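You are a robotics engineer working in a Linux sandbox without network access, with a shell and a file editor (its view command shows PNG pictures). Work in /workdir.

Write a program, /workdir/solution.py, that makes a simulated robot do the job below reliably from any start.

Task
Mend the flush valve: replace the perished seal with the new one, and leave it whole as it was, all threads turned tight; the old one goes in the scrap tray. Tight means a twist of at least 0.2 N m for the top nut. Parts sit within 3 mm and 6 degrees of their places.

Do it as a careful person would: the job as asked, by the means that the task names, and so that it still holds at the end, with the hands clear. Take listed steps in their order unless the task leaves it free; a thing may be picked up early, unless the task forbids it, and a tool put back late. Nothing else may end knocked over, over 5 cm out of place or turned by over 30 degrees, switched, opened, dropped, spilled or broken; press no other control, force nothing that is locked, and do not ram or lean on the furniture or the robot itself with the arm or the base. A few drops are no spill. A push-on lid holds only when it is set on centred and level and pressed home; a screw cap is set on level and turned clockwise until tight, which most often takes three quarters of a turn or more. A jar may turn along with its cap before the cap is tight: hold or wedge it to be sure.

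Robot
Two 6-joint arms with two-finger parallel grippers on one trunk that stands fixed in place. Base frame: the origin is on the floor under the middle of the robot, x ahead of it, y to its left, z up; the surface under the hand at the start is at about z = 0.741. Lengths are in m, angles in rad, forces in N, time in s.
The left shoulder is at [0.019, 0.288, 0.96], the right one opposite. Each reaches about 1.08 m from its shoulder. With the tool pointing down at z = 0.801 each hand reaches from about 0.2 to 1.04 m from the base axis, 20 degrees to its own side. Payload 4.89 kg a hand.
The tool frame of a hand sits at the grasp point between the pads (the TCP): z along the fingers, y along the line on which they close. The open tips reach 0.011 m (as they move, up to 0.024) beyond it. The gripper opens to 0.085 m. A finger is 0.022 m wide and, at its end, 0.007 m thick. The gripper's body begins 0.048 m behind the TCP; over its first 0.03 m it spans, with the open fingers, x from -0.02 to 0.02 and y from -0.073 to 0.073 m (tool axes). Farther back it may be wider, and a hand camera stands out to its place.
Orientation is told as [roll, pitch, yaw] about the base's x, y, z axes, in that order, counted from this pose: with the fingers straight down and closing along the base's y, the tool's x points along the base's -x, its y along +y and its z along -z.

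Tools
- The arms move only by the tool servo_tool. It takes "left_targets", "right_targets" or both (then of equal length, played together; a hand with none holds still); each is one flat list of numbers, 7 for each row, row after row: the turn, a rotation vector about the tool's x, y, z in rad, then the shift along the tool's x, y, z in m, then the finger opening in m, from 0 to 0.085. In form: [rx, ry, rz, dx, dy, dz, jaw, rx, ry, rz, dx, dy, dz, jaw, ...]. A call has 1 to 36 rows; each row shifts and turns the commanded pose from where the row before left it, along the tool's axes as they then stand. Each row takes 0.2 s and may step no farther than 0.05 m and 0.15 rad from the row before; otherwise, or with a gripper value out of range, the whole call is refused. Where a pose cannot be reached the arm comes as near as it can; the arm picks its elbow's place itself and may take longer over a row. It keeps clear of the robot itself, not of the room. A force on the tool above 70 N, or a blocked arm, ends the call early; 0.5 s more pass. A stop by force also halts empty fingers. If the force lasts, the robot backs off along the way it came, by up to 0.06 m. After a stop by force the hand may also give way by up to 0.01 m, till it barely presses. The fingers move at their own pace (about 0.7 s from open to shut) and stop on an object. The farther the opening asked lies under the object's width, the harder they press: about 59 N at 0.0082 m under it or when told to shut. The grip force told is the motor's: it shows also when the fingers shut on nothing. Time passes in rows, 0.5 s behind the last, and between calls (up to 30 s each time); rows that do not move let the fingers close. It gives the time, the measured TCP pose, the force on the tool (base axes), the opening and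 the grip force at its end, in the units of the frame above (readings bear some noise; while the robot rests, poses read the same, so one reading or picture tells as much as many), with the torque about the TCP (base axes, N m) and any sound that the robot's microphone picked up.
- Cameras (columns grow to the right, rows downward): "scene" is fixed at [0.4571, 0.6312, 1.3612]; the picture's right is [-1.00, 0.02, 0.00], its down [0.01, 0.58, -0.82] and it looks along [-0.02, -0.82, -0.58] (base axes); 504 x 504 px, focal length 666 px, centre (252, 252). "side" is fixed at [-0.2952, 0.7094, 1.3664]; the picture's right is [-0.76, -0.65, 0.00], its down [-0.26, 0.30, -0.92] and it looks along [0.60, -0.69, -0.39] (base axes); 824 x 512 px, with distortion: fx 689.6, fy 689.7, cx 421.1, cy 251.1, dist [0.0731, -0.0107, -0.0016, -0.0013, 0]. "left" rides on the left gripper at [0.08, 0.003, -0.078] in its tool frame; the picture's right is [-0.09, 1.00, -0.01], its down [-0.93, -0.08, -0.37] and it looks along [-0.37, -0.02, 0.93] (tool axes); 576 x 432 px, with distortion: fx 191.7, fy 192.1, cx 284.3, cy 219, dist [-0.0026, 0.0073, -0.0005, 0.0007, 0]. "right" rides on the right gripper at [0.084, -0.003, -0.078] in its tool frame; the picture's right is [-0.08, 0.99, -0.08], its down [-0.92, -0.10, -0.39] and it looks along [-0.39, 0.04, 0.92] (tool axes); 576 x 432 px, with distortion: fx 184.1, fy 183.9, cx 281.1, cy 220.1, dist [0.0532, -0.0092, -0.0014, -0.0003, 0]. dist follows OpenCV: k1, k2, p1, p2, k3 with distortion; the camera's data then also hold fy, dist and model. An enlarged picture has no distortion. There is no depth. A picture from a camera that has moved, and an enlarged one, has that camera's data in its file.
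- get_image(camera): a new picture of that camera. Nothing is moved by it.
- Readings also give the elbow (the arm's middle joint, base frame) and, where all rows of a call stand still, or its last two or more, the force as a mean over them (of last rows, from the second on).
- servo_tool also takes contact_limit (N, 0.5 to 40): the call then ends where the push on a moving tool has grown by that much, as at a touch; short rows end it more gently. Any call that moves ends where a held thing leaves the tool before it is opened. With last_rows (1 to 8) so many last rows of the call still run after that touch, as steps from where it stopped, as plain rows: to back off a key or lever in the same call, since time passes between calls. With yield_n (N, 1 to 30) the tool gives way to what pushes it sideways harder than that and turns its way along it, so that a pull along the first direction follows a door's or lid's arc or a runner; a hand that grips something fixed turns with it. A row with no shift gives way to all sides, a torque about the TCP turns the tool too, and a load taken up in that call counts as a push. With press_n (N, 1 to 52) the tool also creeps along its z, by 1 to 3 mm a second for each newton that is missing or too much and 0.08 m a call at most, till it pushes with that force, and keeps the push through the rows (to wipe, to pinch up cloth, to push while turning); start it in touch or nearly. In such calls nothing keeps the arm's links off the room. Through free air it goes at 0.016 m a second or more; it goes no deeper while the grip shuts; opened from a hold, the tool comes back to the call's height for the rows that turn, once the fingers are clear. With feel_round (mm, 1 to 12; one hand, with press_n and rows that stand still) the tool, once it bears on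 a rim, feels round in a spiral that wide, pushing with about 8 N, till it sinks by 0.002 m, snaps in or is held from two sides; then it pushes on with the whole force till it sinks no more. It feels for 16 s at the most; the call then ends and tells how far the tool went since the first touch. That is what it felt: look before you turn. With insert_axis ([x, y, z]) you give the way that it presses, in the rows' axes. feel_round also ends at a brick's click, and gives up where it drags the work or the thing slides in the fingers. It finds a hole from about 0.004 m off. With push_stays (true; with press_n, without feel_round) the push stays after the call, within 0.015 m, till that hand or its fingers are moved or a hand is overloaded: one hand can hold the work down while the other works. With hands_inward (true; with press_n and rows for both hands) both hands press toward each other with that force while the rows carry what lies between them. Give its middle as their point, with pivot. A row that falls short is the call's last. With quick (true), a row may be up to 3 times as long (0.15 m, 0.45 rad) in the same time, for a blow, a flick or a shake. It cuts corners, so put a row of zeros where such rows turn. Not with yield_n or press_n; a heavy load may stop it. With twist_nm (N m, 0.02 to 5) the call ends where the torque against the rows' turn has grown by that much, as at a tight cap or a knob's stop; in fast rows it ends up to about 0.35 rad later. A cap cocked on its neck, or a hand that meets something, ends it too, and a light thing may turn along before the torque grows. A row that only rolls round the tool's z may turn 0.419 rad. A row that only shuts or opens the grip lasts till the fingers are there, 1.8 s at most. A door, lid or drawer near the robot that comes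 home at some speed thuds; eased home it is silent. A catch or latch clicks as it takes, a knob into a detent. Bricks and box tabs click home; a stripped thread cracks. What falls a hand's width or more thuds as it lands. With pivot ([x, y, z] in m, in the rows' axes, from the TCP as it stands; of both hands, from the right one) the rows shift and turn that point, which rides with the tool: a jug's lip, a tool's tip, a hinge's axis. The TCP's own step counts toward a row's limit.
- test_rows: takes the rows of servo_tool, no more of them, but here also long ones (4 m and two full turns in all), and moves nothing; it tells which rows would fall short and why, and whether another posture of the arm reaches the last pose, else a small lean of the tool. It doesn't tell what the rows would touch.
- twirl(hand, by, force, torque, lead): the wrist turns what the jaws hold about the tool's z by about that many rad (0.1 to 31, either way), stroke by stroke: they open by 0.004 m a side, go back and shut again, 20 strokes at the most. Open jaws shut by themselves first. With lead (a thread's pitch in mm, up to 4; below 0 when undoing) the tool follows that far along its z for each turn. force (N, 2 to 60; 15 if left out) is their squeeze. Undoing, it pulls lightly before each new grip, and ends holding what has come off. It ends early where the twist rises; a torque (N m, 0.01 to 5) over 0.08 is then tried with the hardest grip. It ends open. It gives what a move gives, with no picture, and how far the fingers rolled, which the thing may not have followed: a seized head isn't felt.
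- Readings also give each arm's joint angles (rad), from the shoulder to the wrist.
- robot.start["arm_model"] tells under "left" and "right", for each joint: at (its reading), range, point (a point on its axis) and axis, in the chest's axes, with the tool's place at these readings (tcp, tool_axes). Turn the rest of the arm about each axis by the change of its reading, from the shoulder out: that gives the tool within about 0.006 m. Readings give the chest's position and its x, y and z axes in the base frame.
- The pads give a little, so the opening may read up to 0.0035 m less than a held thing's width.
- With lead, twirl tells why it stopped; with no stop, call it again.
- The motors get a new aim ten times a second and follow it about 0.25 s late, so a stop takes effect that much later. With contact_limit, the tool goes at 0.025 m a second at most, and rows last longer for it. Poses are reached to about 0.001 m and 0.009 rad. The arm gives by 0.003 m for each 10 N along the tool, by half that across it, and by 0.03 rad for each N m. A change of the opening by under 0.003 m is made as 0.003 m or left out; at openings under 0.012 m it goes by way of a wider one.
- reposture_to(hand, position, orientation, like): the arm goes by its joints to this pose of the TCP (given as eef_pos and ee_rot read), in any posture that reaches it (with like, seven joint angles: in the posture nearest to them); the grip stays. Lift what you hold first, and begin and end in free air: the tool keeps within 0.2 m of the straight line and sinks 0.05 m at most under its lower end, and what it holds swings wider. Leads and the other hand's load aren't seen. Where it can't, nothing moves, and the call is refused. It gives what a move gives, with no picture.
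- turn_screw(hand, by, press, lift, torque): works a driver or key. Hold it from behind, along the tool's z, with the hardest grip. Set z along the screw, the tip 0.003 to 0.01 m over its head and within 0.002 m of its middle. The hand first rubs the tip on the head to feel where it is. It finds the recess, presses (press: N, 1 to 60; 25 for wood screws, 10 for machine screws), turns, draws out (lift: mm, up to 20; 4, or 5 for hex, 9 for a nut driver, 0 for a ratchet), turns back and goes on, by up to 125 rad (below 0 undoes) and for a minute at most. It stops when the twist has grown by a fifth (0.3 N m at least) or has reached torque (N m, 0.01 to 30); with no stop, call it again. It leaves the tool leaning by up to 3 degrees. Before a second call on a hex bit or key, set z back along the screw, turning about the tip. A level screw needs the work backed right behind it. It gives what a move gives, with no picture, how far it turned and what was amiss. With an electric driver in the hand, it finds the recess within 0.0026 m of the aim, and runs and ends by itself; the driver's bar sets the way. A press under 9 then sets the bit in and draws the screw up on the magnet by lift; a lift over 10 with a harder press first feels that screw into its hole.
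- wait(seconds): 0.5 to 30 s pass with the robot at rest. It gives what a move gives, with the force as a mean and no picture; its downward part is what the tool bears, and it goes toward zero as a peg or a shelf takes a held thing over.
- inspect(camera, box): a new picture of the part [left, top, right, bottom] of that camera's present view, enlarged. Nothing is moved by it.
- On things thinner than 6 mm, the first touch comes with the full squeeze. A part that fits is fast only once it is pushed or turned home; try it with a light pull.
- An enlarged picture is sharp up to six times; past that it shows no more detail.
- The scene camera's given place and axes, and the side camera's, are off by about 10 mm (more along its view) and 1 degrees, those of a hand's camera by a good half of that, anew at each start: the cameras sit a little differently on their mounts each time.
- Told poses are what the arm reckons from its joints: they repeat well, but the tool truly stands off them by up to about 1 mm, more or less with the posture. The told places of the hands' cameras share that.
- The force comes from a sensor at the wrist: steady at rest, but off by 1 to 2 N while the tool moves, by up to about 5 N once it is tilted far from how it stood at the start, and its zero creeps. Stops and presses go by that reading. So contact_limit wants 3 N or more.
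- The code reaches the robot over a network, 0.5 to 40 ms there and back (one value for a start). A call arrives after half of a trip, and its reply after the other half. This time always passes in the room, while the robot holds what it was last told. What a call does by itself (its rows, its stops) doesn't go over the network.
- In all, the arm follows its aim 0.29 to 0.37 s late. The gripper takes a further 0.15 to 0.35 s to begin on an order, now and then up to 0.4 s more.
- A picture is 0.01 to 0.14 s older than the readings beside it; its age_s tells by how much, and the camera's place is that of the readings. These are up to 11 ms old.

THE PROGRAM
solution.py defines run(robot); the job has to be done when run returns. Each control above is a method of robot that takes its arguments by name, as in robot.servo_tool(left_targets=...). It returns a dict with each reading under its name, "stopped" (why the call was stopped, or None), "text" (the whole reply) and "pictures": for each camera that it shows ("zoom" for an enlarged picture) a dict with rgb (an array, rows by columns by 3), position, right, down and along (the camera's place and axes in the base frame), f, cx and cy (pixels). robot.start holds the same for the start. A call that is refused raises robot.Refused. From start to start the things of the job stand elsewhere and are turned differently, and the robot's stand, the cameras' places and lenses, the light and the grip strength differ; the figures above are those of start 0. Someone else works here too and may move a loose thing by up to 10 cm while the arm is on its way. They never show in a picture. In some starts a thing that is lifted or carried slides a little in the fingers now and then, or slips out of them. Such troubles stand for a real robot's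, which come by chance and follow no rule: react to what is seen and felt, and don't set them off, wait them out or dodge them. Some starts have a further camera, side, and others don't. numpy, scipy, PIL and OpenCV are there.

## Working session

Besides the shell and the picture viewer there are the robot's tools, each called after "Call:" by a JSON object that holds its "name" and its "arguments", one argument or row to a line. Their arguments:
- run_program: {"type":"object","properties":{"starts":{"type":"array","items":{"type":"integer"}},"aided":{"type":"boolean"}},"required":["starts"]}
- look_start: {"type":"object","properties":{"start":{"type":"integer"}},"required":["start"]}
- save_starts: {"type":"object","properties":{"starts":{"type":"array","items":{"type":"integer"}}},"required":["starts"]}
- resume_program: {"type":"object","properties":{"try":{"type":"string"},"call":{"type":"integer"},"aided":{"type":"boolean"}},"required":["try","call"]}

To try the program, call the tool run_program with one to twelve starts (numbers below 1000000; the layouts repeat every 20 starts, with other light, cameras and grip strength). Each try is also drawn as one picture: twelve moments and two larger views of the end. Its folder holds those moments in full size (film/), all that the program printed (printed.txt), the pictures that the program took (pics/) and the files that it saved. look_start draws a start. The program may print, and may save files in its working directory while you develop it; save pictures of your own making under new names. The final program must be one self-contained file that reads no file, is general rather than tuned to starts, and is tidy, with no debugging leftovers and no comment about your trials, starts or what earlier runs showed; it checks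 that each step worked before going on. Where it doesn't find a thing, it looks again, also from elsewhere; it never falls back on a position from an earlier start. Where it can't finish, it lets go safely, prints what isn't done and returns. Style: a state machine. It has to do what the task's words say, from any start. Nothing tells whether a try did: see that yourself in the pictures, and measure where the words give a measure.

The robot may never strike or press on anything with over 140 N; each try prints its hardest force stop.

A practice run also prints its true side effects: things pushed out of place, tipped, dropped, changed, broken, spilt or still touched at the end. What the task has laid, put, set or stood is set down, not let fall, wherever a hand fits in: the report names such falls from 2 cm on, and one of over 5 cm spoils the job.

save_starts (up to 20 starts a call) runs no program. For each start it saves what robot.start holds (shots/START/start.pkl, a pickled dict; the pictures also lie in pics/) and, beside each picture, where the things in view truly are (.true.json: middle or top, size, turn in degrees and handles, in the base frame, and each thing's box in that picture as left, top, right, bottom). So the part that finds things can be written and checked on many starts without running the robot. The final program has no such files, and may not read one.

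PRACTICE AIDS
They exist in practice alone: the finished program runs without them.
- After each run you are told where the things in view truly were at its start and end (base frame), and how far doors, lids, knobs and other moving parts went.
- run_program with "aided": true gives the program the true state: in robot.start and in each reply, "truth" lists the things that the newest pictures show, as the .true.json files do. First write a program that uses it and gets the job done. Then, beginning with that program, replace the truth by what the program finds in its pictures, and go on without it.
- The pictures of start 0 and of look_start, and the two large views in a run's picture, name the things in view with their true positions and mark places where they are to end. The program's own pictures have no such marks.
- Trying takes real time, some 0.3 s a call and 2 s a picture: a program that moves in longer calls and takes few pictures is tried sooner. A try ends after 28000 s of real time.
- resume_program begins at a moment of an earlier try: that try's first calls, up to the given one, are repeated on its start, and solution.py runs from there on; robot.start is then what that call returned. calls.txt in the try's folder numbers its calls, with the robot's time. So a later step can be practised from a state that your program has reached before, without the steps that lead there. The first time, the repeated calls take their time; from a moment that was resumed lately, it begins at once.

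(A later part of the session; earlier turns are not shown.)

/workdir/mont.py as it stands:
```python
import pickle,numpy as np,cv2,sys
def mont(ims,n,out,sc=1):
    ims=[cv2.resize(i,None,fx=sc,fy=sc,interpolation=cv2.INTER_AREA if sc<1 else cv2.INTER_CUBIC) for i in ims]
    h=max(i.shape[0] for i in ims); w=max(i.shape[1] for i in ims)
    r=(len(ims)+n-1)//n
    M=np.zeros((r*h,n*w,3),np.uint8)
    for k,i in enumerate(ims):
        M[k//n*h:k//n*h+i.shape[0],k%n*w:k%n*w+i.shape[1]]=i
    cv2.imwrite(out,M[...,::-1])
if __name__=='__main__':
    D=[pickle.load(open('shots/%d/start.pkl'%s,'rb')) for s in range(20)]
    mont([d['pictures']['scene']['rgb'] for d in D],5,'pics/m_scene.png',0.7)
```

```bash
cd /workdir; cat src/b_hand.py
```

```text
# ---------------------------------------------------------------- hands

WIDE = 0.085                    # the jaws' widest opening
SQUEEZE = 0.016                 # how far under a part's width the jaws are sent
GIVE = 0.35 * MM                # how far the arm gives for each newton
WRIST_OFFSET = 0.133            # how far the wrist stands beside the arm's plane
WRIST_LINKS = 0.1, 0.242        # from the wrist's first joint to its last, and on to the TCP
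SPANS = 0.215, 0.808            # how far the arm folds and stretches without strain
MAX_LEAN = 1.25                 # rad; beyond it the wrist would come down on the board
MAX_ROWS = 36


class Setback(Exception):
    """A step did not work out."""


class OutOfReach(Setback):
    """A hand cannot get to a place."""


def attitude(heading, lean):
    """Tool axes for fingers that lean from the vertical towards a heading, camera underneath."""
    return turn(heading * UP) @ turn([0, -lean, 0]) @ np.diag([-1.0, 1.0, -1.0])


def tip_reach(gap):
    """How far the fingertips reach beyond the TCP."""
    return np.sqrt(0.0575 ** 2 - (gap / 2 - 0.0055) ** 2) - 0.033


@dataclass(frozen=True, eq=False)
class Pose:
    point: np.ndarray
    axes: np.ndarray

    @property
    def heading(self):
        return wrap(angle_of(self.axes[:, 1]) - np.pi / 2)

    @property
    def lean(self):
        return np.arcsin(self.axes[:, 2] @ bearing(self.heading))

    def place(self, points):
        return self.point + points @ self.axes.T

    def carry(self, load):
        """Where a body that is given in the tool's frame lies in the room."""
        return replace(load, foot=self.place(load.foot), axes=self.axes @ load.axes)

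    def following(self, before, after):
        """The pose that stands to a body now as this one did before."""
        matrix = after.axes @ before.axes.T
        return Pose(after.foot + matrix @ (self.point - before.foot), matrix @ self.axes)

    def shifted(self, shift):
        return Pose(self.point + shift, self.axes)

    def raised(self, height):
        return self.shifted(height * UP)


class Hand:
    """One arm with its gripper and camera.

    `aim` is the commanded pose, `load` the held body in the tool's frame, and `bias` the shift
    from this arm's own reckoning to the frame that both hands share.
    """

    def __init__(self, robot, side):
        self.robot, self.side = robot, side
        self.sign = 1 if side == "left" else -1
        self.shoulder = np.add(robot.start["chest position"],
                               robot.start["arm_model"][side]["point"][0])
        self.readings = robot.start
        self.bias, self.mount_error = np.zeros(3), np.zeros(6)
        self.aim = self.first_pose = self.pose
        self.first_view = View(robot.start["pictures"][side])
        self.jaw, self.load, self.tare = WIDE, None, 0.0

    def reading(self, name):
        return np.array(self.readings[f"{self.side}_{name}"], float)

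    @property
    def pose(self):
        axes = Rotation.from_euler("xyz", self.reading("ee_rot")).as_matrix() @ attitude(0, 0)
        return Pose(self.reading("eef_pos") + self.bias, axes)

    @property
    def gap(self):
        return float(self.reading("finger_gap"))

    @property
    def push(self):
        """How hard the hand presses down, in N."""
        steady = f"{self.side}_mean force" in self.readings
        return self.reading("mean force" if steady else "wrist_force")[2] - self.tare

    @property
    def twist(self):
        """How hard the hand twists clockwise, in N m."""
        return self.reading("wrist_torque")[2]

    @property
    def held(self):
        return self.pose.carry(self.load)

    @held.setter
    def held(self, body):
        pose = self.pose
        self.load = replace(body, foot=(body.foot - pose.point) @ pose.axes,
                            axes=pose.axes.T @ body.axes)

    @property
    def upright_lean(self):
        """The lean at which the hand would hold its load upright."""
        return np.arctan2(-self.load.axis[0], -self.load.axis[2])

    def bringing(self, point, heading):
        """The pose that rests the load on a point: upright if it can, else on its side."""
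        lean = self.upright_lean
        if abs(lean) < MAX_LEAN:
            axes = attitude(heading, lean)
            axes = turn(turn_between(axes @ self.load.axis, UP)) @ axes
        else:
            axes = attitude(heading, lean - np.copysign(np.pi / 2, lean))
        return Pose(point - Pose(np.zeros(3), axes).carry(self.load).underside, axes)

    def neutral(self, point):
        """The heading at which the wrist is in the middle of its range."""
        side = np.arcsin(WRIST_OFFSET / max(apart(point, self.shoulder), 0.2))
        return angle_of(point - self.shoulder) + self.sign * side

    def at_ease(self, pose):
        """Tell whether the arm is neither folded up, nor stretched out, nor low over the table."""
        wrist = pose.place(-WRIST_LINKS[1] * UP)
        ahead = bearing(self.neutral(wrist))
        link = WRIST_LINKS[0] * unit(np.cross(pose.axes[:, 2], np.cross(UP, ahead)))
        span = wrist - link - self.shoulder
        lowest = wrist[2] - max(link[2], 0)
        return SPANS[0] < np.hypot(span @ ahead, span[2]) < SPANS[1] and lowest > TABLE_Z + 0.09

    def look(self, points=None, margin=0.01):
        """A new view, enlarged so that it just shows the points if there are any."""
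        if points is None:
            picture = self.robot.get_image(camera=self.side)["pictures"][self.side]
        else:
            box = self.frame(np.vstack(points), margin)
            picture = self.robot.inspect(camera=self.side, box=box)["pictures"]["zoom"]
        view = View(picture).corrected(self.mount_error)
        view.origin += self.bias
        return view

    def frame(self, points, margin):
        """The box round some points in the camera's present picture."""
        view, pose = self.first_view.corrected(self.mount_error), self.pose
        carry = pose.axes @ self.first_pose.axes.T
        view.origin = pose.point + carry @ (view.origin - self.first_pose.point)
        view.axes = carry @ view.axes
        pixels, pad = view.project(points), (margin * view.f / view.depth(points))[:, None]
        low = np.clip((pixels - pad).min(0), 0, view.size - 40)
        high = np.clip((pixels + pad).max(0), low + 40, view.size)
        return [int(edge) for edge in (*low, *high)]

    def fingers_before(self, view, point):
        """Point clouds of the fingers, but for one that a view shows behind a point."""
        half, tip, pose = self.gap / 2, tip_reach(self.gap), self.pose
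        sections = (0.0115, 0.009, tip + MM), (0.0115, 0.016, tip - 0.037), (0.02, 0.04, -0.055)
        finger = np.array([[x * width, half + y * thickness, z] for width, thickness, z in sections
                           for x in (-1, 1) for y in (0, 1)])
        beside = unit(view.origin - point) @ pose.axes[:, 1]
        return [pose.place(finger * [1, side, 1]) for side in (-1, 1) if side * beside > -0.5]

    def path(self, goals, step, angle=0.14):
        """Poses in small steps from the aim through the goals, within the wrist's range."""
        poses = [self.aim]
        for goal in goals:
            start = poses[-1]
            before, after = (self.neutral(p.point) + wrap(p.heading - self.neutral(p.point))
                             for p in (start, goal))
            swing, shift = (after - before) * UP, goal.point - start.point
            tip = Rotation.from_matrix((turn(swing) @ start.axes).T @ goal.axes).as_rotvec()
            rotation = np.linalg.norm(swing + start.axes @ tip)
            count = 1 + int(max(np.linalg.norm(shift) / step, rotation / angle, -shift[2] / 0.02))
            poses += [Pose(start.point + t * shift, turn(t * swing) @ start.axes @ turn(t * tip))
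                      for t in np.arange(1, count + 1) / count]
        return poses[1:]

    def targets(self, path):
        rows = [[*Rotation.from_matrix(a.axes.T @ b.axes).as_rotvec(),
                 *(b.point - a.point) @ a.axes, self.jaw] for a, b in zip([self.aim, *path], path)]
        return {f"{self.side}_targets": np.round(rows, 7).ravel().tolist()}

    def reaches(self, *goals):
        if not all(map(self.at_ease, goals)):
            return False
        reply = self.robot.test_rows(**self.targets(self.path(goals, 0.3, 0.8)))
        return "fall short" not in reply["text"]

    def follow(self, path, rest=0, **limit):
        """Follow a path and rest for some rows. Tells whether the limit ended it early."""
        path = path + path[-1:] * rest
        for first in range(0, len(path), MAX_ROWS):
            stretch = path[first:first + MAX_ROWS]
            self.readings = self.robot.servo_tool(**self.targets(stretch), **limit)
            stopped = self.readings["stopped"]
            fell_short = "out of reach" in self.readings["text"]
            self.aim = self.pose if stopped or fell_short else stretch[-1]
            if stopped and "asked" not in stopped:
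                raise Setback(f"the {self.side} hand was stopped: {stopped}")
            if self.load and not self.grips():
                raise Setback(f"the {self.load.name} left the fingers")
            if stopped:
                return True
        return False

    def move(self, *goals, step=0.04, rest=0):
        self.follow(self.path(goals, step), rest)

    def lift(self, height, step=0.008):
        self.move(self.aim.raised(height), step=step, rest=2)

    def settle(self, goal):
        """Go to a pose close by, making up for what the arm falls short of it."""
        for _ in range(2):
            self.aim = self.pose
            if (np.linalg.norm(self.aim.point - goal.point) < 0.5 * MM
                    and np.abs(self.aim.axes - goal.axes).max() < 0.007):
                return
            self.move(goal, step=0.015, rest=1)

    def feel(self, shift, force=4):
        """Shift the hand gently. Tells whether it touched something on the way."""
        return self.follow(self.path([self.aim.shifted(shift)], 0.005), contact_limit=force)

    def roll(self, angle, about, rise=0.0, rest=0, **limit):
        """Roll the hand clockwise about a point. Tells whether the limit ended it early."""
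        count, start = 1 + int(abs(angle) / (0.2 if limit else 0.41)), self.aim
        shares = np.arange(1, count + 1) / count
        turns = [turn(t * angle * start.axes[:, 2]) for t in shares]
        return self.follow([Pose(about + matrix @ (start.point - about) + t * rise * UP,
                                 matrix @ start.axes) for t, matrix in zip(shares, turns)],
                           rest, **limit)

    def press(self, force):
        """Press down with about this force on something that does not give way."""
        for _ in range(3):
            if abs(self.push - force) > 3:
                self.lift(np.clip((self.push - force) * GIVE, -0.012, 0.018), step=0.004)

    def set_jaw(self, opening):
        self.jaw = float(np.clip(opening, 0, WIDE))
        self.follow([self.aim])

    def grips(self):
        return self.gap > self.jaw + 0.004

    def shut(self, width):
        """Grip something of this width hard; rubber gives a few mm."""
        self.tare += self.push
        opening = self.jaw
        self.set_jaw(width - SQUEEZE)
        gap = self.gap
        if not (self.grips() and -0.008 < gap - width < 0.0035):
            self.set_jaw(opening)
            raise Setback(f"the {self.side} fingers shut to {gap:.3f} m, not {width:.3f} m")

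    def let_go(self, opening):
        self.load = None
        self.set_jaw(opening)
```

```bash
cd /workdir; sed -n 421,492p runs/028_start2408/log.txt | sed 's/  */ /g' | cut -c1-200; sed -n 583,611p runs/028_start2408/log.txt | sed 's/  */ /g' | cut -c1-200
```

```text
== fit_housing t451 real 773
340 test right hand would fall short: row 1 (row 1: the arm would meet the robot's body; short by 0.043 m and 0.14 rad; no clear posture reaches the last pose 
342 r make_room/stand_by t453 [471.5 -418.9 1026.4] F[-0.3 0.2 0.2] M-0.02 g62.7 
344 l approach/travel t455 [294.2 -80.9 896.3] F[0.2 -0.0 -0.7] M-0.01 g85.1 
345 pic left
 match fit housing sup 0.14 d[-11.6 -7.5 -1.5] tilt 0.0 
 match fit housing sup 0.17 d[-19.0 0.4 17.2] tilt 16.5 
 match fit housing sup 0.20 d[-1.3 -4.3 0.0] tilt 0.0 
346 test right hand would fall short: row 1 (row 1: the arm would meet the robot's body; short by 0.015 m and 0.0 rad; no clear posture reaches the last pose f
348 l lookouts/travel t457 [286.9 -73.0 987.0] F[-0.3 0.6 -0.8] M0.02 g85.1 
349 pic left
350 pic left
 match fit housing sup 0.97 d[-2.5 12.5 -1.3] tilt 0.0 
 match fit housing sup 0.86 d[-0.2 0.4 0.0] tilt 0.0 
 match fit housing sup 1.00 d[-2.5 12.5 -15.5] tilt 180.0 
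 match fit housing sup 0.56 d[-4.8 22.5 20.0] tilt 139.9 
 match fit housing sup 0.59 d[0.0 0.0 -0.0] tilt 139.9 
351 test right hand would fall short: row 1 (row 1: the arm would meet the robot's body; short by 0.015 m and 0.0 rad; no clear posture reaches the last pose f
353 l approach/travel t461 [323.5 -151.2 883.5] F[-0.1 0.4 -0.7] M-0.02 g85.1 
354 pic left
 match fit housing sup 0.87 d[-0.5 1.7 1.3] tilt 180.0 
 match fit housing sup 0.52 d[4.9 -3.0 0.0] tilt 180.0 
355 l approach/settle t462 [323.2 -148.3 884.6] F[0.1 0.0 -0.8] M0.01 g85.1 
356 l approach/feel t465 [323.0 -148.1 818.6] F[0.3 0.1 -0.7] M0.01 g85.1 
357 pic left
 match fit housing sup 0.88 d[-0.3 0.3 1.3] tilt 180.0 
 match fit housing sup 0.68 d[3.8 2.4 0.0] tilt 180.0 
358 l approach/settle t467 [322.9 -148.1 821.0] F[-0.2 0.1 -0.5] M0.03 g85.1 
359 l shut/set_jaw t468 [322.8 -148.1 821.3] F[-0.2 0.1 -0.6] M-0.01 g68.0 
360 test right hand would fall short: row 1 (row 1: the arm would meet the robot's body; short by 0.015 m and 0.0 rad; no clear posture reaches the last pose f
362 l set_down/travel t475 [376.6 107.3 836.4] F[0.5 0.3 -3.1] M0.02 g68.0 
363 pic left
 match review_load housing sup 0.85 d[0.0 -1.0 -0.6] tilt 90.3 
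364 l set_down/travel t477 [376.5 108.5 831.8] F[0.0 0.6 -2.7] M0.08 g68.0 
365 l set_down/feel t480 [377.6 108.7 790.1] F[0.1 0.0 -1.1] M0.11 g68.0 TOUCH 
366 l let_go/set_jaw t481 [377.5 108.7 790.1] F[-0.1 0.3 -2.3] M0.10 g80.3 
367 l leave/lift t483 [377.3 109.5 855.2] F[-0.1 0.7 -2.5] M0.03 g80.3 
368 test right hand would fall short: row 1 (row 1: the arm would meet the robot's body; short by 0.015 m and 0.0 rad; no clear posture reaches the last pose f
370 l approach/travel t488 [369.7 61.1 854.0] F[0.1 0.1 0.1] M-0.04 g85.1 
371 pic left
 match fit housing sup 0.90 d[-0.3 -0.3 -0.3] tilt 90.2 
 match fit housing sup 0.89 d[-0.0 0.1 0.0] tilt 90.2 
372 l approach/settle t489 [369.9 60.2 854.1] F[-0.1 0.3 0.5] M-0.05 g85.1 
373 l approach/settle t490 [371.0 60.2 854.1] F[-0.7 0.2 0.4] M-0.07 g85.1 
374 l approach/feel t493 [370.9 60.1 789.5] F[-0.5 0.1 1.0] M-0.06 g85.1 
375 pic left
 match fit housing sup 0.83 d[0.5 -0.0 0.4] tilt 90.2 
 match fit housing sup 0.84 d[-0.1 -0.7 0.0] tilt 90.2 
376 l approach/settle t494 [370.3 60.5 788.4] F[-0.3 0.6 0.3] M-0.06 g85.1 
377 l approach/settle t495 [370.5 60.2 788.6] F[-0.3 0.7 0.6] M-0.06 g85.1 
378 l shut/set_jaw t497 [370.6 60.1 788.9] F[-0.3 0.4 0.9] M-0.04 g68.4 
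379 test right hand would fall short: row 1 (row 1: the arm would meet the robot's body; short by 0.015 m and 0.0 rad; no clear posture reaches the last pose f
381 l set_down/travel t504 [375.3 80.4 875.3] F[0.1 0.4 -3.2] M0.08 g68.4 
382 pic left
 match review_load housing sup 0.79 d[-0.1 -0.9 -0.6] tilt 0.6 
383 l set_down/travel t505 [375.2 80.4 870.2] F[-0.2 0.4 -2.8] M0.08 g68.4 
384 l set_down/feel t507 [375.5 80.1 843.9] F[0.0 0.4 -1.9] M0.10 g68.4 TOUCH 
!! SETBACK Setback('the housing did not come down on its spot')
== recover t507 real 843
385 r attempt/recover t509 [472.0 -418.5 1026.5] F[-0.2 0.2 1.0] M0.02 g62.7 
386 l attempt/recover t510 [375.5 80.2 843.9] F[-0.3 0.4 -2.7] M0.12 g68.4 
387 r let_go/set_jaw t511 [472.0 -418.5 1026.6] F[-0.2 0.2 1.0] M0.01 g62.7 
388 test right hand would fall short: row 1 (row 1: the arm would meet the robot's body; short by 0.017 m and 0.0 rad; no clear posture reaches the last pose f
== fit_housing t511 real 854
389 test right hand would fall short: row 1 (row 1: the arm would meet the robot's body; short by 0.017 m and 0.0 rad; no clear posture reaches the last pose f
391 l set_down/travel t513 [374.4 81.0 875.4] F[-0.3 0.5 -3.0] M0.04 g68.4 
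392 pic left
 match review_load housing sup 0.77 d[-0.8 -2.7 -0.4] tilt 1.6 
393 l set_down/travel t514 [374.9 81.5 870.8] F[-0.0 0.3 -3.0] M0.06 g68.4 
394 l set_down/feel t516 [375.7 80.9 844.0] F[0.0 -0.4 -1.3] M0.07 g68.4 TOUCH 
!! SETBACK Setback('the housing did not come down on its spot')
== recover t516 real 862
== give_up t580 real 996
== recover t580 real 996
465 r give_up/recover t581 [472.0 -418.5 1026.6] F[-0.5 -0.1 0.9] M0.01 g62.7 
466 l give_up/recover t583 [375.3 81.3 844.0] F[0.2 0.7 -2.3] M0.07 g68.4 
467 r let_go/set_jaw t584 [472.0 -418.5 1026.6] F[-0.5 -0.1 0.9] M0.01 g62.7 
468 test right hand would fall short: row 1 (row 1: the arm would meet the robot's body; short by 0.017 m and 0.0 rad; no clear posture reaches the last pose f
469 test right hand would fall short: row 1 (row 1: the arm would meet the robot's body; short by 0.017 m and 0.0 rad; no clear posture reaches the last pose f
471 l set_down/travel t591 [373.6 84.7 876.6] F[-0.0 0.3 -1.4] M-0.02 g68.4 
472 pic left
 match review_load housing sup 0.78 d[0.4 -0.4 0.3] tilt 0.2 
473 l set_down/travel t592 [373.7 84.7 870.9] F[-0.1 0.7 -1.1] M0.02 g68.4 
474 l set_down/feel t594 [373.0 84.6 844.2] F[-0.1 0.5 0.2] M0.02 g68.4 TOUCH 
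475 l give_up/feel t595 [373.0 84.6 844.3] F[0.2 0.6 -0.2] M0.04 g68.4 TOUCH 
476 l let_go/set_jaw t596 [373.0 84.6 844.2] F[0.0 0.5 -0.4] M0.05 g80.3 
477 l leave/lift t598 [373.1 84.8 908.9] F[-0.1 0.5 -0.3] M0.02 g80.3 
== recover t598 real 1026
478 r give_up/recover t600 [472.0 -418.5 1026.6] F[-0.9 -0.4 0.7] M0.01 g62.7 
479 l give_up/recover t601 [373.1 84.7 908.8] F[-0.1 0.4 -0.7] M0.00 g80.3 
480 l let_go/set_jaw t602 [373.1 84.7 908.8] F[-0.1 0.5 -0.7] M-0.01 g80.3 
482 l recover/stand_by t605 [335.5 218.6 1026.3] F[-0.2 0.5 -1.2] M-0.01 g80.3 
483 r let_go/set_jaw t606 [472.0 -418.4 1026.6] F[-0.4 0.2 0.9] M0.02 g62.7 
484 test right hand would fall short: row 1 (row 1: the arm would meet the robot's body; short by 0.017 m and 0.0 rad; no clear posture reaches the last pose f
== recover t606 real 1031
485 r give_up/recover t608 [472.0 -418.5 1026.6] F[-0.4 0.2 0.9] M0.01 g62.7 
486 l give_up/recover t609 [335.7 218.7 1026.4] F[-0.3 0.2 -0.9] M0.00 g80.3 
487 l let_go/set_jaw t610 [335.7 218.6 1026.4] F[-0.2 0.1 -1.0] M0.00 g80.3 
488 r let_go/set_jaw t611 [472.0 -418.5 1026.6] F[-0.4 0.2 0.9] M0.01 g62.7 
489 test right hand would fall short: row 1 (row 1: the arm would meet the robot's body; short by 0.017 m and 0.0 rad; no clear posture reaches the last pose f
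== end t611 real 1035
```

```bash
cd /workdir; sed -n 153,179p runs/028_start2408/log.txt | sed 's/  */ /g' | cut -c1-200; ls runs/028_start2408; cat dev/ov.py
```

```text
== park_housing t181 real 307
130 test right hand would fall short: row 1 (row 1: the arm would meet the robot's body; short by 0.017 m and 0.0 rad; no clear posture reaches the last pose f
132 l approach/travel t184 [425.6 -84.3 903.7] F[-0.1 -0.0 -0.2] M0.04 g84.7 
133 pic left
 match fit housing sup 0.89 d[0.5 -0.9 -0.9] tilt 0.0 
 match fit housing sup 0.86 d[-0.0 0.1 0.0] tilt 0.0 
134 l approach/settle t186 [425.5 -85.2 903.8] F[-0.1 0.3 0.0] M0.02 g84.7 
135 l approach/feel t189 [424.8 -85.0 839.0] F[-0.5 0.3 -0.2] M0.03 g84.7 
136 pic left
 match fit housing sup 0.97 d[0.4 -0.2 -0.9] tilt 0.0 
 match fit housing sup 0.79 d[0.3 -0.2 0.0] tilt 0.0 
137 l approach/settle t190 [426.1 -84.8 839.2] F[-0.2 0.3 -0.3] M0.00 g84.7 
138 l approach/settle t192 [425.8 -85.4 838.8] F[0.0 0.7 -0.3] M-0.01 g84.7 
139 l shut/set_jaw t193 [425.8 -85.4 839.1] F[-0.1 0.7 0.4] M0.01 g68.4 
140 l lift_off/lift t196 [426.3 -86.2 967.7] F[-0.4 0.4 -1.2] M-0.01 g68.4 
141 test right hand would fall short: row 1 (row 1: the arm would meet the robot's body; short by 0.017 m and 0.0 rad; no clear posture reaches the last pose f
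143 l set_down/travel t200 [296.1 -81.2 876.2] F[-0.5 0.2 -1.1] M0.02 g68.4 
144 pic left
 match review_load housing sup 0.93 d[-0.3 -0.8 -0.6] tilt 0.7 
145 l set_down/travel t202 [295.9 -80.1 872.2] F[-0.2 0.3 -0.4] M0.02 g68.4 
146 l set_down/feel t204 [296.3 -80.7 832.0] F[-0.3 0.4 -0.2] M0.03 g68.4 TOUCH 
147 l let_go/set_jaw t206 [295.9 -80.7 832.0] F[-0.6 0.4 -0.3] M0.03 g80.7 
148 l leave/lift t207 [295.9 -79.7 896.6] F[-0.5 0.4 -0.5] M-0.01 g80.7 
149 pic left
 match fit housing sup 0.87 d[-0.3 -0.1 -0.8] tilt 0.0 
 match fit housing sup 0.86 d[-0.0 0.1 0.0] tilt 0.0 
== park_tube t207 real 343
calls.txt
film
film.png
log.txt
matches.pkl
pics
printed.txt
solution.py
# ov.py RUN cols scale n...   overlay of the last match at those call numbers -> pics/a.png
from vt import *
run=sys.argv[1]; M={m[0]:m for m in matches(run) if m[3][0].name!='rod' }; ims=[]
for n in map(int,sys.argv[4:]):
    for im in ([draw(v,M[n][4]) for v in M[n][2]()] if n in M else [draw(load(run,n))]):
        cv2.putText(im,str(n),(5,25),0,0.9,(255,255,0),2); ims.append(im)
mont(ims,int(sys.argv[2]),'/workdir/pics/a.png',float(sys.argv[3]))
```

```bash
cd /workdir/dev; python ov.py 028_start2408 3 0.8 350 354 357 371 382 392; cat vt.py | head -60
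```

```text
import sys,json,glob,time,pickle; sys.path.insert(0,'/workdir'); sys.path.insert(0,'/workdir/dev')
from sol import *
import sol
from mont import mont
np.set_printoptions(precision=2,suppress=True,linewidth=180)
import re,functools
@functools.lru_cache
def picmap(run):
    ns=[int(x) for x in re.findall(r'^(\d+) pic',open('/workdir/runs/%s/log.txt'%run).read(),re.M)]
    return dict(zip(ns,[f for f in sorted(glob.glob('/workdir/runs/%s/pics/*.png'%run),key=lambda f:int(f.split('/')[-1].split('_')[0])) if '/000_' not in f][-len(ns):]))
def load(run,n):
    f=picmap(run)[int(n)] if '_' in run else glob.glob('/workdir/runs/%s*/pics/%03d_*.png'%(run,int(n)))[0]; d=json.load(open(f[:-3]+'json')); d['rgb']=cv2.imread(f)[...,::-1]; return View(d)
def draw(v,bodies=(),screens=(),k=1):
    im=cv2.resize(np.clip(255*(v.rgb/255)**0.75,0,255).astype(np.uint8),None,fx=k,fy=k,interpolation=cv2.INTER_CUBIC)
    for p in (Outline(v,bodies,screens).pixels if bodies else []): cv2.circle(im,tuple(np.round(((p+0.5)*k-0.5)*16).astype(int).tolist()),20,(0,255,255),-1,cv2.LINE_AA,4)
    return np.ascontiguousarray(im[::-1,::-1])
I=np.eye(3)
def matches(run):
    """yields (n, who, views, before, after) with corrected views"""
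    pics=sorted(picmap(run))
    for n,who,vs,a,b in pickle.load(open('/workdir/runs/%s/matches.pkl'%run,'rb')):
        def views(n=n,vs=vs):
            out=[]
            for m,(o,ax,sc) in zip([p for p in pics if p<=n][-len(vs):],vs):
                v=load(run,m); v.origin,v.axes,v.screens=o,ax,sc; out.append(v)
            return out
        yield n,who,views,[Body(*x) for x in a],[Body(*x) for x in b]
```

View /workdir/pics/a.png

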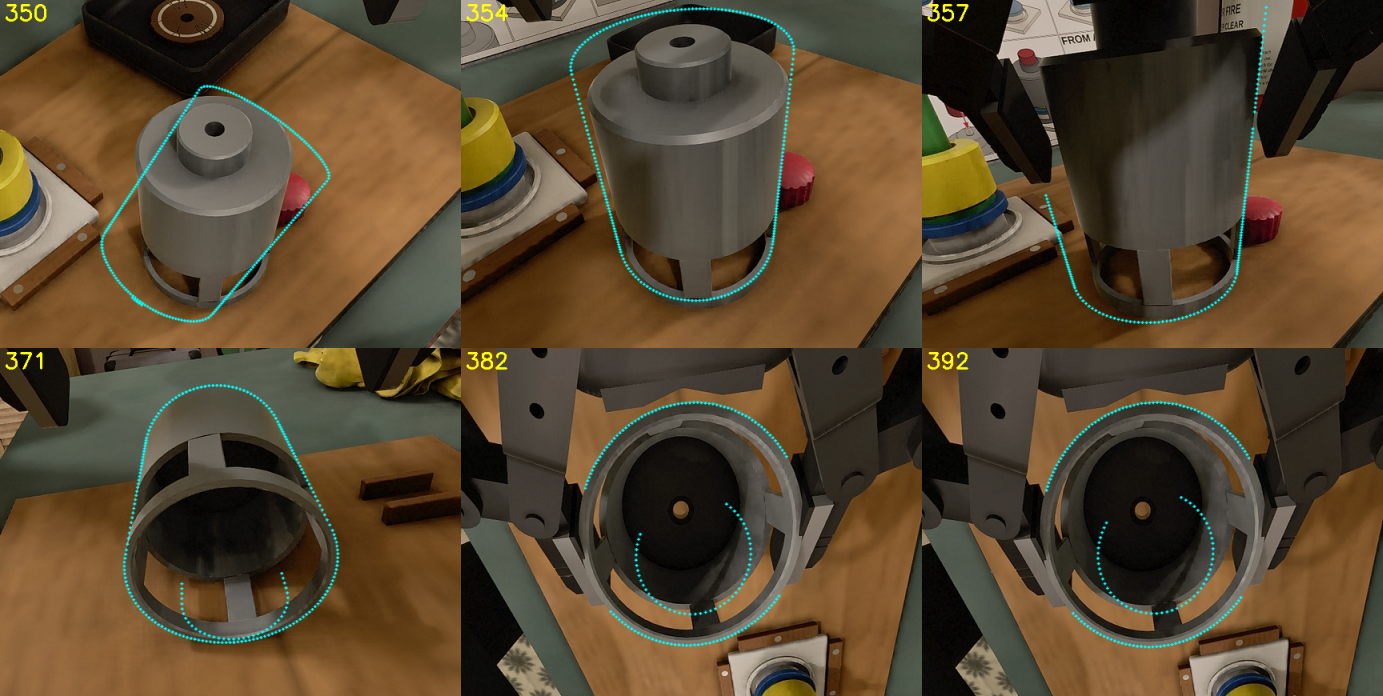

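```bash
cd /workdir; cat src/a_vision.py
```

```text
"""Mend a flush valve: strip it, swap its seal, build it up again and tighten the nut.

The left hand handles the nut, the housing, the lift tube (which carries the float) and the
new seal. The right hand pulls the perished seal and otherwise serves as a second eye.
Lengths are in m. Sizes of parts are nominal and are multiplied by a measured scale.
"""
from contextlib import suppress
from copy import copy
from dataclasses import dataclass, replace
from enum import Enum

import cv2
import numpy as np
from scipy.ndimage import gaussian_filter1d, uniform_filter1d
from scipy.optimize import least_squares
from scipy.spatial.transform import Rotation

MM = 0.001
AXES = np.eye(3)
LEVEL, UP = AXES[:2], AXES[2]
TABLE_Z = 0.741                 # roughly; serves only to aim the first looks


# ---------------------------------------------------------------- geometry

def turn(vector):
    return cv2.Rodrigues(np.asarray(vector, float))[0]


def turn_between(a, b):
    """The rotation vector that takes the unit vector a to the unit vector b."""
    cross = np.cross(a, b)
    return unit(cross + [1e-9, 0, 0]) * np.arctan2(np.linalg.norm(cross), a @ b)


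def unit(vector):
    return vector / (np.linalg.norm(vector, axis=-1, keepdims=True) + 1e-18)


def bearing(angle):
    return np.array([np.cos(angle), np.sin(angle), 0.0])


def angle_of(vector):
    return np.arctan2(vector[1], vector[0])


def wrap(angle, period=2 * np.pi):
    return (angle + period / 2) % period - period / 2


def at_height(point, z):
    return np.array([point[0], point[1], z])


def apart(a, b):
    """Distance as seen from above."""
    return np.linalg.norm((a - b)[..., :2], axis=-1)


# ---------------------------------------------------------------- shapes

@dataclass(frozen=True, eq=False)
class Piece:
    """A convex part of a shape; its outline is not seen below the height `hidden`."""
    colour: str
    points: np.ndarray
    hidden: float = -1.0


def lathe(colour, *rings, hidden=-1000):
    """A round piece from (height, radius) rings in mm."""
    angles = np.linspace(0, 2 * np.pi, 48, endpoint=False)
    points = [[r * np.cos(a), r * np.sin(a), z] for z, r in rings for a in angles]
    return Piece(colour, np.array(points) * MM, hidden * MM)


def slab(colour, half, corner, low, high):
    """A square piece with round corners, in mm."""
    angles = np.linspace(0, 2 * np.pi, 24, endpoint=False) + np.pi / 24
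    rim = np.c_[np.cos(angles), np.sin(angles)]
    rim = np.sign(rim) * (half - corner) + rim * corner
    return Piece(colour, np.array([[x, y, z] for z in (low, high) for x, y in rim]) * MM)


FALLEN, CAPSIZED = 1.05, 2.4    # rad of tilt, from which a part lies or stands on its head
FLOAT_PLAY = 0.034              # how far the float can slide along the tube
PILLAR_HALF_ANGLE = np.radians(9.5)
SEAL_RINGS = (0, 27.5), (0.5, 28), (5.5, 28), (6, 27.5)
FLANGE = lathe("green", (0, 21.3), (0.7, 22), (4, 22))
STEM = lathe("green", (34, 10.8), (66, 10.8), (68, 8.8), hidden=36)
FLOAT = lathe("plain", (4, 23.2), (5.8, 25), (32.2, 25), (34, 23.2))
SHAPES = {
    "plate": [slab("plain", 44.5, 2.6, 6.3, 8)],
    "rod": [lathe("plain", (28, 4), (126.5, 4), (128, 2.5), hidden=32)],
    "rod end": [lathe("plain", (116, 4), (126.5, 4), (128, 2.5), hidden=119)],
    "old seal": [lathe("plain", *SEAL_RINGS)],
    "new seal": [lathe("blue", *SEAL_RINGS)],
    "tube": [FLANGE, FLOAT, STEM],
    "bare tube": [FLANGE, STEM],
    "housing": [lathe("plain", (0, 37), (94.7, 37), (97.5, 33.7)),
                lathe("plain", (98, 17), (109.5, 17), (110, 16.5), hidden=100)],
    "nut": [lathe("red", (0, 14.1), (0.7, 14.8), (15.3, 14.8), (17.2, 12.8), (18.2, 9))],
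}


@dataclass(frozen=True, eq=False)
class Body:
    """A shape in the room: `foot` is the middle of its underside."""
    name: str
    foot: np.ndarray
    axes: np.ndarray
    scale: float
    slide: float = 0.0          # of the float along a tube that has fallen over

    @property
    def pieces(self):
        if self.slide and self.tilt > FALLEN:
            return [FLANGE, replace(FLOAT, points=FLOAT.points + self.slide * UP),
                    replace(STEM, hidden=STEM.hidden + self.slide)]
        return SHAPES[self.name]

    @property
    def axis(self):
        return self.axes[:, 2]

    @property
    def tilt(self):
        return np.arccos(np.clip(self.axis[2], -1, 1))

    @property
    def lying(self):
        return FALLEN <= self.tilt < CAPSIZED

    @property
    def yaw(self):
        return angle_of(self.axes[:, 0])

    @property
    def underside(self):
        """The point under its middle on the level of its lowest point."""
        points = np.vstack(self.clouds())
        return at_height((points.min(0) + points.max(0)) / 2, points[:, 2].min())

    def place(self, points):
        return self.foot + self.scale * points @ self.axes.T

    def clouds(self):
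        return [self.place(piece.points) for piece in self.pieces]

    def at(self, height):
        return self.foot + self.scale * height * self.axis

    def moved(self, shift, rotation=(0, 0, 0), about=None):
        about = self.foot if about is None else about
        matrix = turn(rotation)
        return replace(self, foot=about + matrix @ (self.foot - about) + shift,
                       axes=matrix @ self.axes)

    def upright(self):
        return self.moved(0, turn_between(self.axis, UP))

    def capsized(self, height):
        return self.moved(0, np.pi * self.axes[:, 0], self.at(height / 2))


def clouds_of(bodies):
    return [cloud for body in bodies for cloud in body.clouds()]


# ---------------------------------------------------------------- seeing

def chroma(rgb):
    logs = np.log(rgb + 6.0)
    return np.stack([logs[..., 0] - logs[..., 1], logs[..., 2] - logs[..., 1]], -1)


def richness(rgb, colour):
    """How strongly pixels show a part's colour: 0 is not at all, 1 and over is plainly."""
    red, blue = np.moveaxis(chroma(rgb), -1, 0)
    excess = {"red": red - 0.72,
              "green": np.minimum(-red, -blue) - 0.25,
              "blue": np.minimum(blue - red - 0.22, blue)}[colour]
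    return 0.5 + excess / 0.3


def likeness(rgb, colour):
    return np.clip(richness(rgb, colour), 0, 1)


class View:
    """A picture without distortion and the place of the camera that took it.

    Its screens are point clouds of convex things that hide whatever else they cover.
    """

    def __init__(self, picture):
        self.rgb = np.asarray(picture["rgb"], np.float32)
        self.f = float(picture["f"])
        self.centre = np.array([picture["cx"], picture["cy"]]) - 0.5
        self.origin = np.array(picture["position"], float)
        axes = np.array([picture["right"], picture["down"], picture["along"]], float).T
        self.axes = Rotation.from_matrix(axes).as_matrix()
        if picture.get("dist") is not None:
            lens = np.array([[self.f, 0, self.centre[0]], [0, self.f, self.centre[1]], [0, 0, 1]])
            self.rgb = cv2.undistort(self.rgb, lens, np.asarray(picture["dist"], float))
        self.size = np.array(self.rgb.shape[1::-1])
        self.screens = []

    def corrected(self, mount_error):
        """The view with its camera shifted and turned by six numbers in its own axes."""
        view = copy(self)
        view.origin = self.origin + self.axes @ mount_error[:3]
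        view.axes = self.axes @ turn(mount_error[3:])
        return view

    def blurred(self):
        view = copy(self)
        view.rgb = cv2.GaussianBlur(self.rgb, (0, 0), 1)
        return view

    def depth(self, points):
        return np.maximum((points - self.origin) @ self.axes[:, 2], 0.005)

    def project(self, points):
        across = (points - self.origin) @ self.axes[:, :2]
        return self.centre + self.f * across / self.depth(points)[..., None]

    def cast(self, pixel, z):
        """The point at height z that a pixel shows."""
        ray = self.axes @ np.append((pixel - self.centre) / self.f, 1)
        return self.origin + ray * (z - self.origin[2]) / min(ray[2], -1e-3)

    def holds(self, pixels, margin=3):
        return np.all((pixels >= margin) & (pixels < self.size - 1 - margin), axis=-1)

    def sample(self, pixels):
        grid = np.asarray(pixels, np.float32).reshape(-1, pixels.shape[-2], 2)
        rgb = cv2.remap(self.rgb, grid, None, cv2.INTER_LINEAR, borderMode=cv2.BORDER_REPLICATE)
        return rgb.reshape(pixels.shape[:-1] + (3,))

    def shows(self, points):
        pixels = self.project(points)
        shown = self.holds(pixels)
        for corners in map(self.project, self.screens):
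            shown &= ~covered(pixels, corners[hull_of(corners)], 1)
        return shown

    def blobs(self, colour):
        """Middles and areas of the patches of a colour."""
        mask = likeness(self.blurred().rgb, colour) > 0.5
        _, _, stats, middles = cv2.connectedComponentsWithStats(mask.astype(np.uint8))
        return [(middle, stat[4]) for middle, stat in zip(middles[1:], stats[1:]) if stat[4] > 15]


def hull_of(pixels):
    return cv2.convexHull(pixels.astype(np.float32), returnPoints=False).ravel()


def outward(corners):
    sides = np.roll(corners, -1, 0) - corners
    return unit(np.c_[sides[:, 1], -sides[:, 0]])


def covered(pixels, corners, margin):
    normals = outward(corners)
    return (pixels @ normals.T - np.sum(corners * normals, 1)).max(1) < margin


class Outline:
    """Points along the visible outline of some bodies in one view."""

    def __init__(self, view, bodies, screens=(), spacing=1.5 * MM):
        screens = [*screens, *view.screens]
        pieces = [(body, piece, body.place(piece.points))
                  for body in bodies for piece in body.pieces]
        clouds = [cloud for _, _, cloud in pieces] + screens
        rims = [cloud[hull_of(view.project(cloud))] for cloud in clouds]
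        corners = [view.project(rim) for rim in rims]
        distances = [np.linalg.norm(cloud.mean(0) - view.origin) for _, _, cloud in pieces]
        distances += [0.0] * len(screens)
        points, normals = [], []
        for k, (body, piece, cloud) in enumerate(pieces):
            lengths = np.linalg.norm(np.roll(corners[k], -1, 0) - corners[k], axis=1) + 1e-9
            ends = np.cumsum(lengths)
            count = ends[-1] * view.depth(cloud.mean(0)) / (view.f * spacing)
            marks = np.linspace(0, ends[-1], int(np.clip(count, 12, 300)), endpoint=False)
            side = np.searchsorted(ends, marks, side="right")
            share = (1 - (ends[side] - marks) / lengths[side])[:, None]
            found = rims[k][side] * (1 - share) + np.roll(rims[k], -1, 0)[side] * share
            pixels = view.project(found)
            seen = view.holds(pixels) & ((found - body.at(piece.hidden)) @ body.axis > 0)
            for other, distance in zip(corners, distances):
                if distance < distances[k]:
                    seen &= ~covered(pixels, other, 2)
            points.append(found[seen])
            normals.append(outward(corners[k])[side][seen])
        self.view = view
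        self.colours = np.repeat([piece.colour for _, piece, _ in pieces], list(map(len, points)))
        self.points, self.normals = np.vstack(points), np.vstack(normals)
        self.pixels = view.project(self.points)
        self.gain = view.f / view.depth(self.points)

    def drift(self, points):
        """How far moved points lie outside the outline, across the line of sight."""
        return np.sum((self.view.project(points) - self.pixels) * self.normals, -1) / self.gain

    def edges(self, offsets):
        """The strength (0 to 1) of an edge at each offset outside each point."""
        across = (self.normals * self.gain[:, None])[:, None]
        along = across[..., ::-1] * [1, -1]
        lines = self.pixels[:, None] + across * offsets[:, None]
        rgb = np.mean([self.view.sample(lines + along * slide)
                       for slide in np.linspace(-0.7, 0.7, 5) * MM], axis=0)
        pixel = 1 / (np.median(self.gain) * (offsets[1] - offsets[0]))
        blur = max(0.8, 0.8 * pixel)
        span = int(np.ceil(3 * blur))
        slope = gaussian_filter1d(rgb, blur, axis=1, order=1, mode="nearest") * 2.5 * blur
        slope /= uniform_filter1d(rgb, 2 * span + 1, axis=1, mode="nearest") + 15
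        light = slope.mean(-1, keepdims=True)
        contrast = np.linalg.norm(0.4 * light + 1.5 * (slope - light), axis=-1)
        strength = contrast / (contrast + 0.12)
        index = np.arange(len(offsets))
        for colour in set(self.colours) - {"plain"}:
            rows = self.colours == colour
            rich = np.maximum(richness(rgb[rows], colour), 0)
            inside, outside = (rich[:, np.clip(index + k, 0, index[-1])] for k in (-span, span))
            step = (inside - 0.6 * outside) / np.maximum(inside, 1)
            strength[rows] *= np.clip(0.15 + 1.3 * step, 0.15, 1)
        return strength


@dataclass
class Match:
    bodies: list
    support: float

    @property
    def body(self):
        return self.bodies[0]


def match(views, bodies, shifts, turns=(), about=None, screens=(), rounds=3, spacing=1.5 * MM):
    """Move bodies as one until their outlines lie on edges in the views.

    `shifts` and `turns` are the vectors along and about which they are free, each as long as
    the search goes. The match's support is the share of the outline that lies on an edge.
    """
    about = bodies[0].foot if about is None else about
    free = np.array([np.r_[s, 0, 0, 0] for s in shifts] + [np.r_[0, 0, 0, t] for t in turns])
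    total = np.zeros(len(free))
    support = 0.0
    for stage in range(rounds):
        outlines = [Outline(view, bodies, screens, spacing) for view in views]
        outlines = [outline for outline in outlines if len(outline.points) >= 8]
        if not outlines:
            return Match(bodies, 0.0)
        slopes = np.vstack([
            np.array([100 * o.drift(o.points + 0.01 * (f[:3] + np.cross(f[3:], o.points - about)))
                      for f in free]).T for o in outlines])
        pixel = max(1 / np.median(outline.gain) for outline in outlines)
        reach = max(2 * MM, 4 * pixel)
        if stage == 0:
            reach += np.percentile(np.linalg.norm(slopes, axis=1), 90)
        offsets = np.linspace(-reach, reach, 81 if stage == 0 else 41)
        strength = np.vstack([outline.edges(offsets) for outline in outlines])
        step = best_step(strength, offsets, slopes) if stage == 0 else np.zeros(len(free))
        step, support = snap(strength, offsets, slopes, step, total, max(0.4 * MM, 0.8 * pixel))
        total += step
        motion = step @ free
        bodies = [body.moved(motion[:3], motion[3:], about) for body in bodies]
        about = about + motion[:3]
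    return Match(bodies, support)


def best_step(strength, offsets, slopes):
    """Search the whole range for the step that gathers the strongest edges."""
    random = np.random.default_rng(0)
    rows = np.arange(len(strength))
    steps = random.uniform(-1, 1, (100 * 2 ** slopes.shape[1], slopes.shape[1]))
    steps[::4] *= 0.25
    for blur, spread in ((2.0, 0.12), (1.5, 0.06), (1.0, 0.03), (0.7, 0.0)):
        smooth = gaussian_filter1d(strength, blur, axis=1, mode="nearest")
        columns = np.rint((steps @ slopes.T - offsets[0]) / (offsets[1] - offsets[0])).astype(int)
        scores = smooth[rows, np.clip(columns, 0, len(offsets) - 1)].mean(1)
        best = steps[np.argsort(-scores)[:12]]
        steps = np.repeat(best, 50, 0)
        steps = np.vstack([best, steps + random.normal(0, spread, steps.shape)])
    return best[0]


def snap(strength, offsets, slopes, step, total, tolerance):
    """Refine a step by least squares on the nearest edges."""
    before, here, after = strength[:, :-2], strength[:, 1:-1], strength[:, 2:]
    peaks = np.where((here >= before) & (here > after), here, 0)
    pitch = offsets[1] - offsets[0]
    places = offsets[1:-1] + pitch * np.clip(
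        (after - before) / np.maximum(2 * (2 * here - before - after), 1e-6), -0.5, 0.5)
    rows = np.arange(len(strength))
    for width in np.array([2, 1.5, 1, 1]) * max(tolerance, pitch):
        weights = peaks * np.exp(-0.5 * ((places - (slopes @ step)[:, None]) / width) ** 2)
        nearest = weights.argmax(1)
        weight, place = weights[rows, nearest] / (3 * tolerance) ** 2, places[rows, nearest]
        step = np.linalg.solve((slopes.T * weight) @ slopes + np.eye(len(step)),
                               (slopes.T * weight) @ place - total)
    on_edge = (np.abs(place - slopes @ step) < 1.3 * tolerance) & (peaks[rows, nearest] > 0.33)
    return step, on_edge.mean()


def foreign(rgb):
    """How far off-tint and how dark (0 to 1) pixels are, beside the wood that is among them."""
    tint, light = chroma(rgb), np.log(rgb.mean(-1) + 6)
    woody = (tint[..., 0] > 0.12) & (tint[..., 0] < 0.75) & (tint[..., 0] - tint[..., 1] > 0.5)
    if not woody.any():
        return np.ones_like(light), np.ones_like(light)
    off_tint = np.linalg.norm((tint - np.median(tint[woody], 0)) * [1.5, 1], axis=-1)
    darker = np.median(light[woody]) - light
    return np.clip((off_tint - 0.16) / 0.14, 0, 1), np.clip(darker - 0.6, 0, 1)


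def ring(radius, count=12):
    return radius * np.array([bearing(a) for a in np.arange(count) * 2 * np.pi / count])


def grid(centre, half, step):
    line = np.arange(-half, half + step / 2, step)
    return centre + np.array([[x, y, 0.0] for x in line for y in line])


def best_spots(points, scores, distance, count):
    """The highest-scoring points that lie some distance apart."""
    scores, chosen = scores.copy(), []
    while len(chosen) < count and scores.max() > 0.1:
        chosen.append(points[scores.argmax()])
        scores[apart(points, chosen[-1]) < distance] = 0
    return chosen


def patchiness(view, points, colour, radius):
    """How plainly a patch of a colour and of about this radius shows at each point."""
    pixels, gain = view.project(points), view.f / view.depth(points)
    pattern = np.vstack([ring(0.3 * radius, 4), ring(0.7 * radius, 8), ring(2 * radius, 12)])
    rgb = view.blurred().sample(pixels[:, None] + gain[:, None, None] * pattern[:, :2])
    like = np.maximum(*foreign(rgb)) if colour == "plain" else likeness(rgb, colour)
    return like[:, :12].mean(1) - 0.8 * like[:, 12:].mean(1)


def roundness(view, points, radius):
    """How much of what shows within a radius of each point is made of level rings round it."""
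    pattern = np.vstack([ring(r, 10) for r in np.linspace(0.15, 1, 9) * radius])
    light = np.log(view.sample(view.project(points[:, None] + pattern)) + 10)
    rings = light.reshape(len(points), 9, 10, 3).mean(2)
    return rings.var(1).sum(1) / (light.var(1).sum(1) + 0.01)


def valve_spots(view):
    """Where the valve may stand: under red patches that have wood round them, best first."""
    ranked = []
    for pixel, area in view.blobs("red"):
        nut = view.cast(pixel, TABLE_Z + 0.135)
        foot = nut - 0.123 * UP
        size = np.sqrt(area) * view.depth(nut) / view.f
        if 0.012 < size < 0.055 and apart(nut, view.origin) < 0.6:
            red, blue = chroma(view.blurred().sample(view.project(foot + ring(0.08, 24)))).T
            ranked.append((-np.percentile(np.minimum(red, -blue), 35), foot))
    return [foot for _, foot in sorted(ranked, key=lambda item: item[0])]


def see_valve(view, guess):
    """The plate of the whole valve near a guess, taking it to be of nominal size, or None."""
    nut = guess + 0.125 * UP
    sight = view.project(nut)
    least = (0.012 * view.f / view.depth(nut)) ** 2
    patches = [pixel for pixel, area in view.blobs("red") if area > least]
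    for pixel in sorted(patches, key=lambda pixel: np.linalg.norm(pixel - sight))[:3]:
        ray = view.cast(pixel, nut[2]) - view.origin
        found = max((fit_valve(view, view.origin + ray * stretch, unit(ray))
                     for stretch in (0.96, 1.04, 1.12)), key=lambda found: found.support)
        if found.support > 0.52:
            yaw = found.body.yaw
            return found.body.moved(0, (wrap(yaw, np.pi / 2) - yaw) * found.body.axis)
    return None


def fit_valve(view, middle, ray):
    """Match the valve, given the middle of its nut and the line of sight to it."""
    nut = Body("nut", middle - 0.009 * UP, AXES, 1.0)
    housing = Body("housing", nut.at(-0.111), AXES, 1.0)
    side = unit(np.cross(ray, UP))
    shifts = [0.025 * ray, 0.005 * side, 0.005 * np.cross(side, ray)]
    nut, housing = match([view], [nut, housing], shifts).bodies
    screens = replace(nut, scale=1.05).clouds()
    trials = [[Body("plate", housing.at(-0.008), turn(yaw * UP), 1.0), housing]
              for yaw in np.radians(np.arange(-45, 45, 10))]
    found = max((match([view], bodies, [0.01 * ray], [0.1 * UP], screens=screens, rounds=1)
                 for bodies in trials), key=lambda found: found.support)
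    return match([view], found.bodies, shifts, 0.03 * AXES, housing.at(0.09), screens, rounds=4)


def see_tray(view, near):
    """The middle of the underside of the dark square tray near a point, or None."""
    points = grid(near + 0.022 * UP, 0.2, 2 * MM)
    side = round(np.sqrt(len(points)))
    pixels = view.project(points).reshape(side, side, 2)
    dark = np.where(view.holds(pixels, 8), foreign(view.blurred().sample(pixels))[1], 0.4)
    x, y = np.mgrid[-52:53, -52:53] * 2 * MM
    best, place = 0.33, None
    for yaw in np.radians(np.arange(0, 90, 6)):
        extent = np.maximum(np.abs(x * np.cos(yaw) + y * np.sin(yaw)),
                            np.abs(y * np.cos(yaw) - x * np.sin(yaw)))
        for half in (0.048, 0.052, 0.056, 0.06, 0.064):
            rim, outside = (np.abs(extent - half + shift) < 0.004 for shift in (0.004, -0.005))
            scores = cv2.filter2D(dark, -1, rim / rim.sum() - outside / outside.sum())
            if scores.max() > best:
                best, place = scores.max(), at_height(points[scores.argmax()], near[2])
    return place


def shows_hole(view, body, height):
    """Tell whether a body's face at some height has a dark hole in its middle."""
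    middle, face = (view.sample(view.project(body.place(ring(radius) + height * UP))).mean(-1)
                    for radius in (0.0025, 0.009))
    return np.percentile(middle, 30) < 0.72 * np.percentile(face, 30)


def shows_brown(view, seal):
    face = view.sample(view.project(seal.place(ring(0.014, 24) + 0.006 * UP)))
    red, blue = np.median(chroma(face), 0)
    return red > 0.15 and red - blue > 0.35


def right_way_round(view, nut):
    """The nut, turned end for end if need be: only its underside has a hole."""
    facing = unit(view.origin - nut.foot) @ nut.axis
    if abs(facing) > 0.35 and shows_hole(view, nut, 0.018 * (facing > 0)) == (facing > 0):
        return nut.capsized(0.018)
    return nut


def with_float_slid(view, found):
    """The best match of a lying tube, whose float may be anywhere along it."""
    tube = found.body
    trials = [replace(tube, slide=slide, foot=tube.at(shift))
              for slide in np.linspace(0, FLOAT_PLAY, 18) for shift in (0, tube.slide - slide)]
    matches = [match([view], [trial], AXES * 0.004, [0.1 * UP], rounds=2) for trial in trials]
    return max(found, *matches, key=lambda found: found.support)


def see_pillars(views, housing):
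    """The housing, turned the least way so that its x axis points at one of its four pillars."""
    yaws = np.radians(np.arange(-45, 45, 0.5))
    scores = np.zeros(len(yaws))
    for view in views:
        ahead = bearing(angle_of(housing.foot - view.origin))
        seen = match([view], [housing], [0.003 * np.cross(ahead, UP)], [0.03 * ahead], rounds=2)
        facing = angle_of(-ahead @ housing.axes)
        angles = facing + np.radians(np.arange(-60, 60.1, 0.5))
        wall = np.array([[0.037 * bearing(a) + z * UP for a in angles]
                         for z in np.linspace(0.002, 0.038, 37)])
        light = np.log(view.sample(view.project(seen.body.place(wall))) + 10)
        upward, across = (np.linalg.norm(gaussian_filter1d(light, 1.5, axis, order=1), axis=-1)
                          for axis in (0, 1))
        broken = upward.max(0) / (upward.max(0) + 0.03)
        edged = np.mean(across[6:25] / (across[6:25] + 0.03), 0)
        off_edge = np.abs(wrap(angles - yaws[:, None], np.pi / 2)) - PILLAR_HALF_ANGLE
        scores += np.exp(-0.5 * (off_edge / 0.02) ** 2) @ (edged - np.median(edged))
        scores -= 0.3 * (off_edge < 0) @ (broken - broken.mean())
    return housing.moved(0, yaws[scores.argmax()] * housing.axis)


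def calibrate(sightings):
    """For each hand, the valve's plate and the camera's mount error that explain its sightings.

    A sighting is a view and the plate of nominal size that fits it.
    """
    marks = np.vstack([ring(0.06, 4) + 0.008 * UP, ring(0.037, 4) + 0.103 * UP])

    def unpack(x):
        return [(Body("plate", own[:3], turn(x[0] * UP), x[1]), own[3:])
                for own in x[2:].reshape(-1, 9)]

    def misfit(x):
        errors = []
        for (plate, mount_error), sights in zip(unpack(x), sightings):
            errors += [mount_error[:3] / 0.005, mount_error[3:] / 0.01]
            for view, seen in sights:
                pixels = view.corrected(mount_error).project(plate.place(marks))
                errors.append((pixels - view.project(seen.place(marks))).ravel() / (0.002 * view.f))
        return np.concatenate(errors)

    first = sightings[0][0][1]
    start = np.r_[first.yaw, 1.0,
                  np.tile(np.r_[first.foot, np.zeros(6)], len(sightings))]
    return unpack(least_squares(misfit, start, loss="soft_l1", x_scale="jac").x)
```

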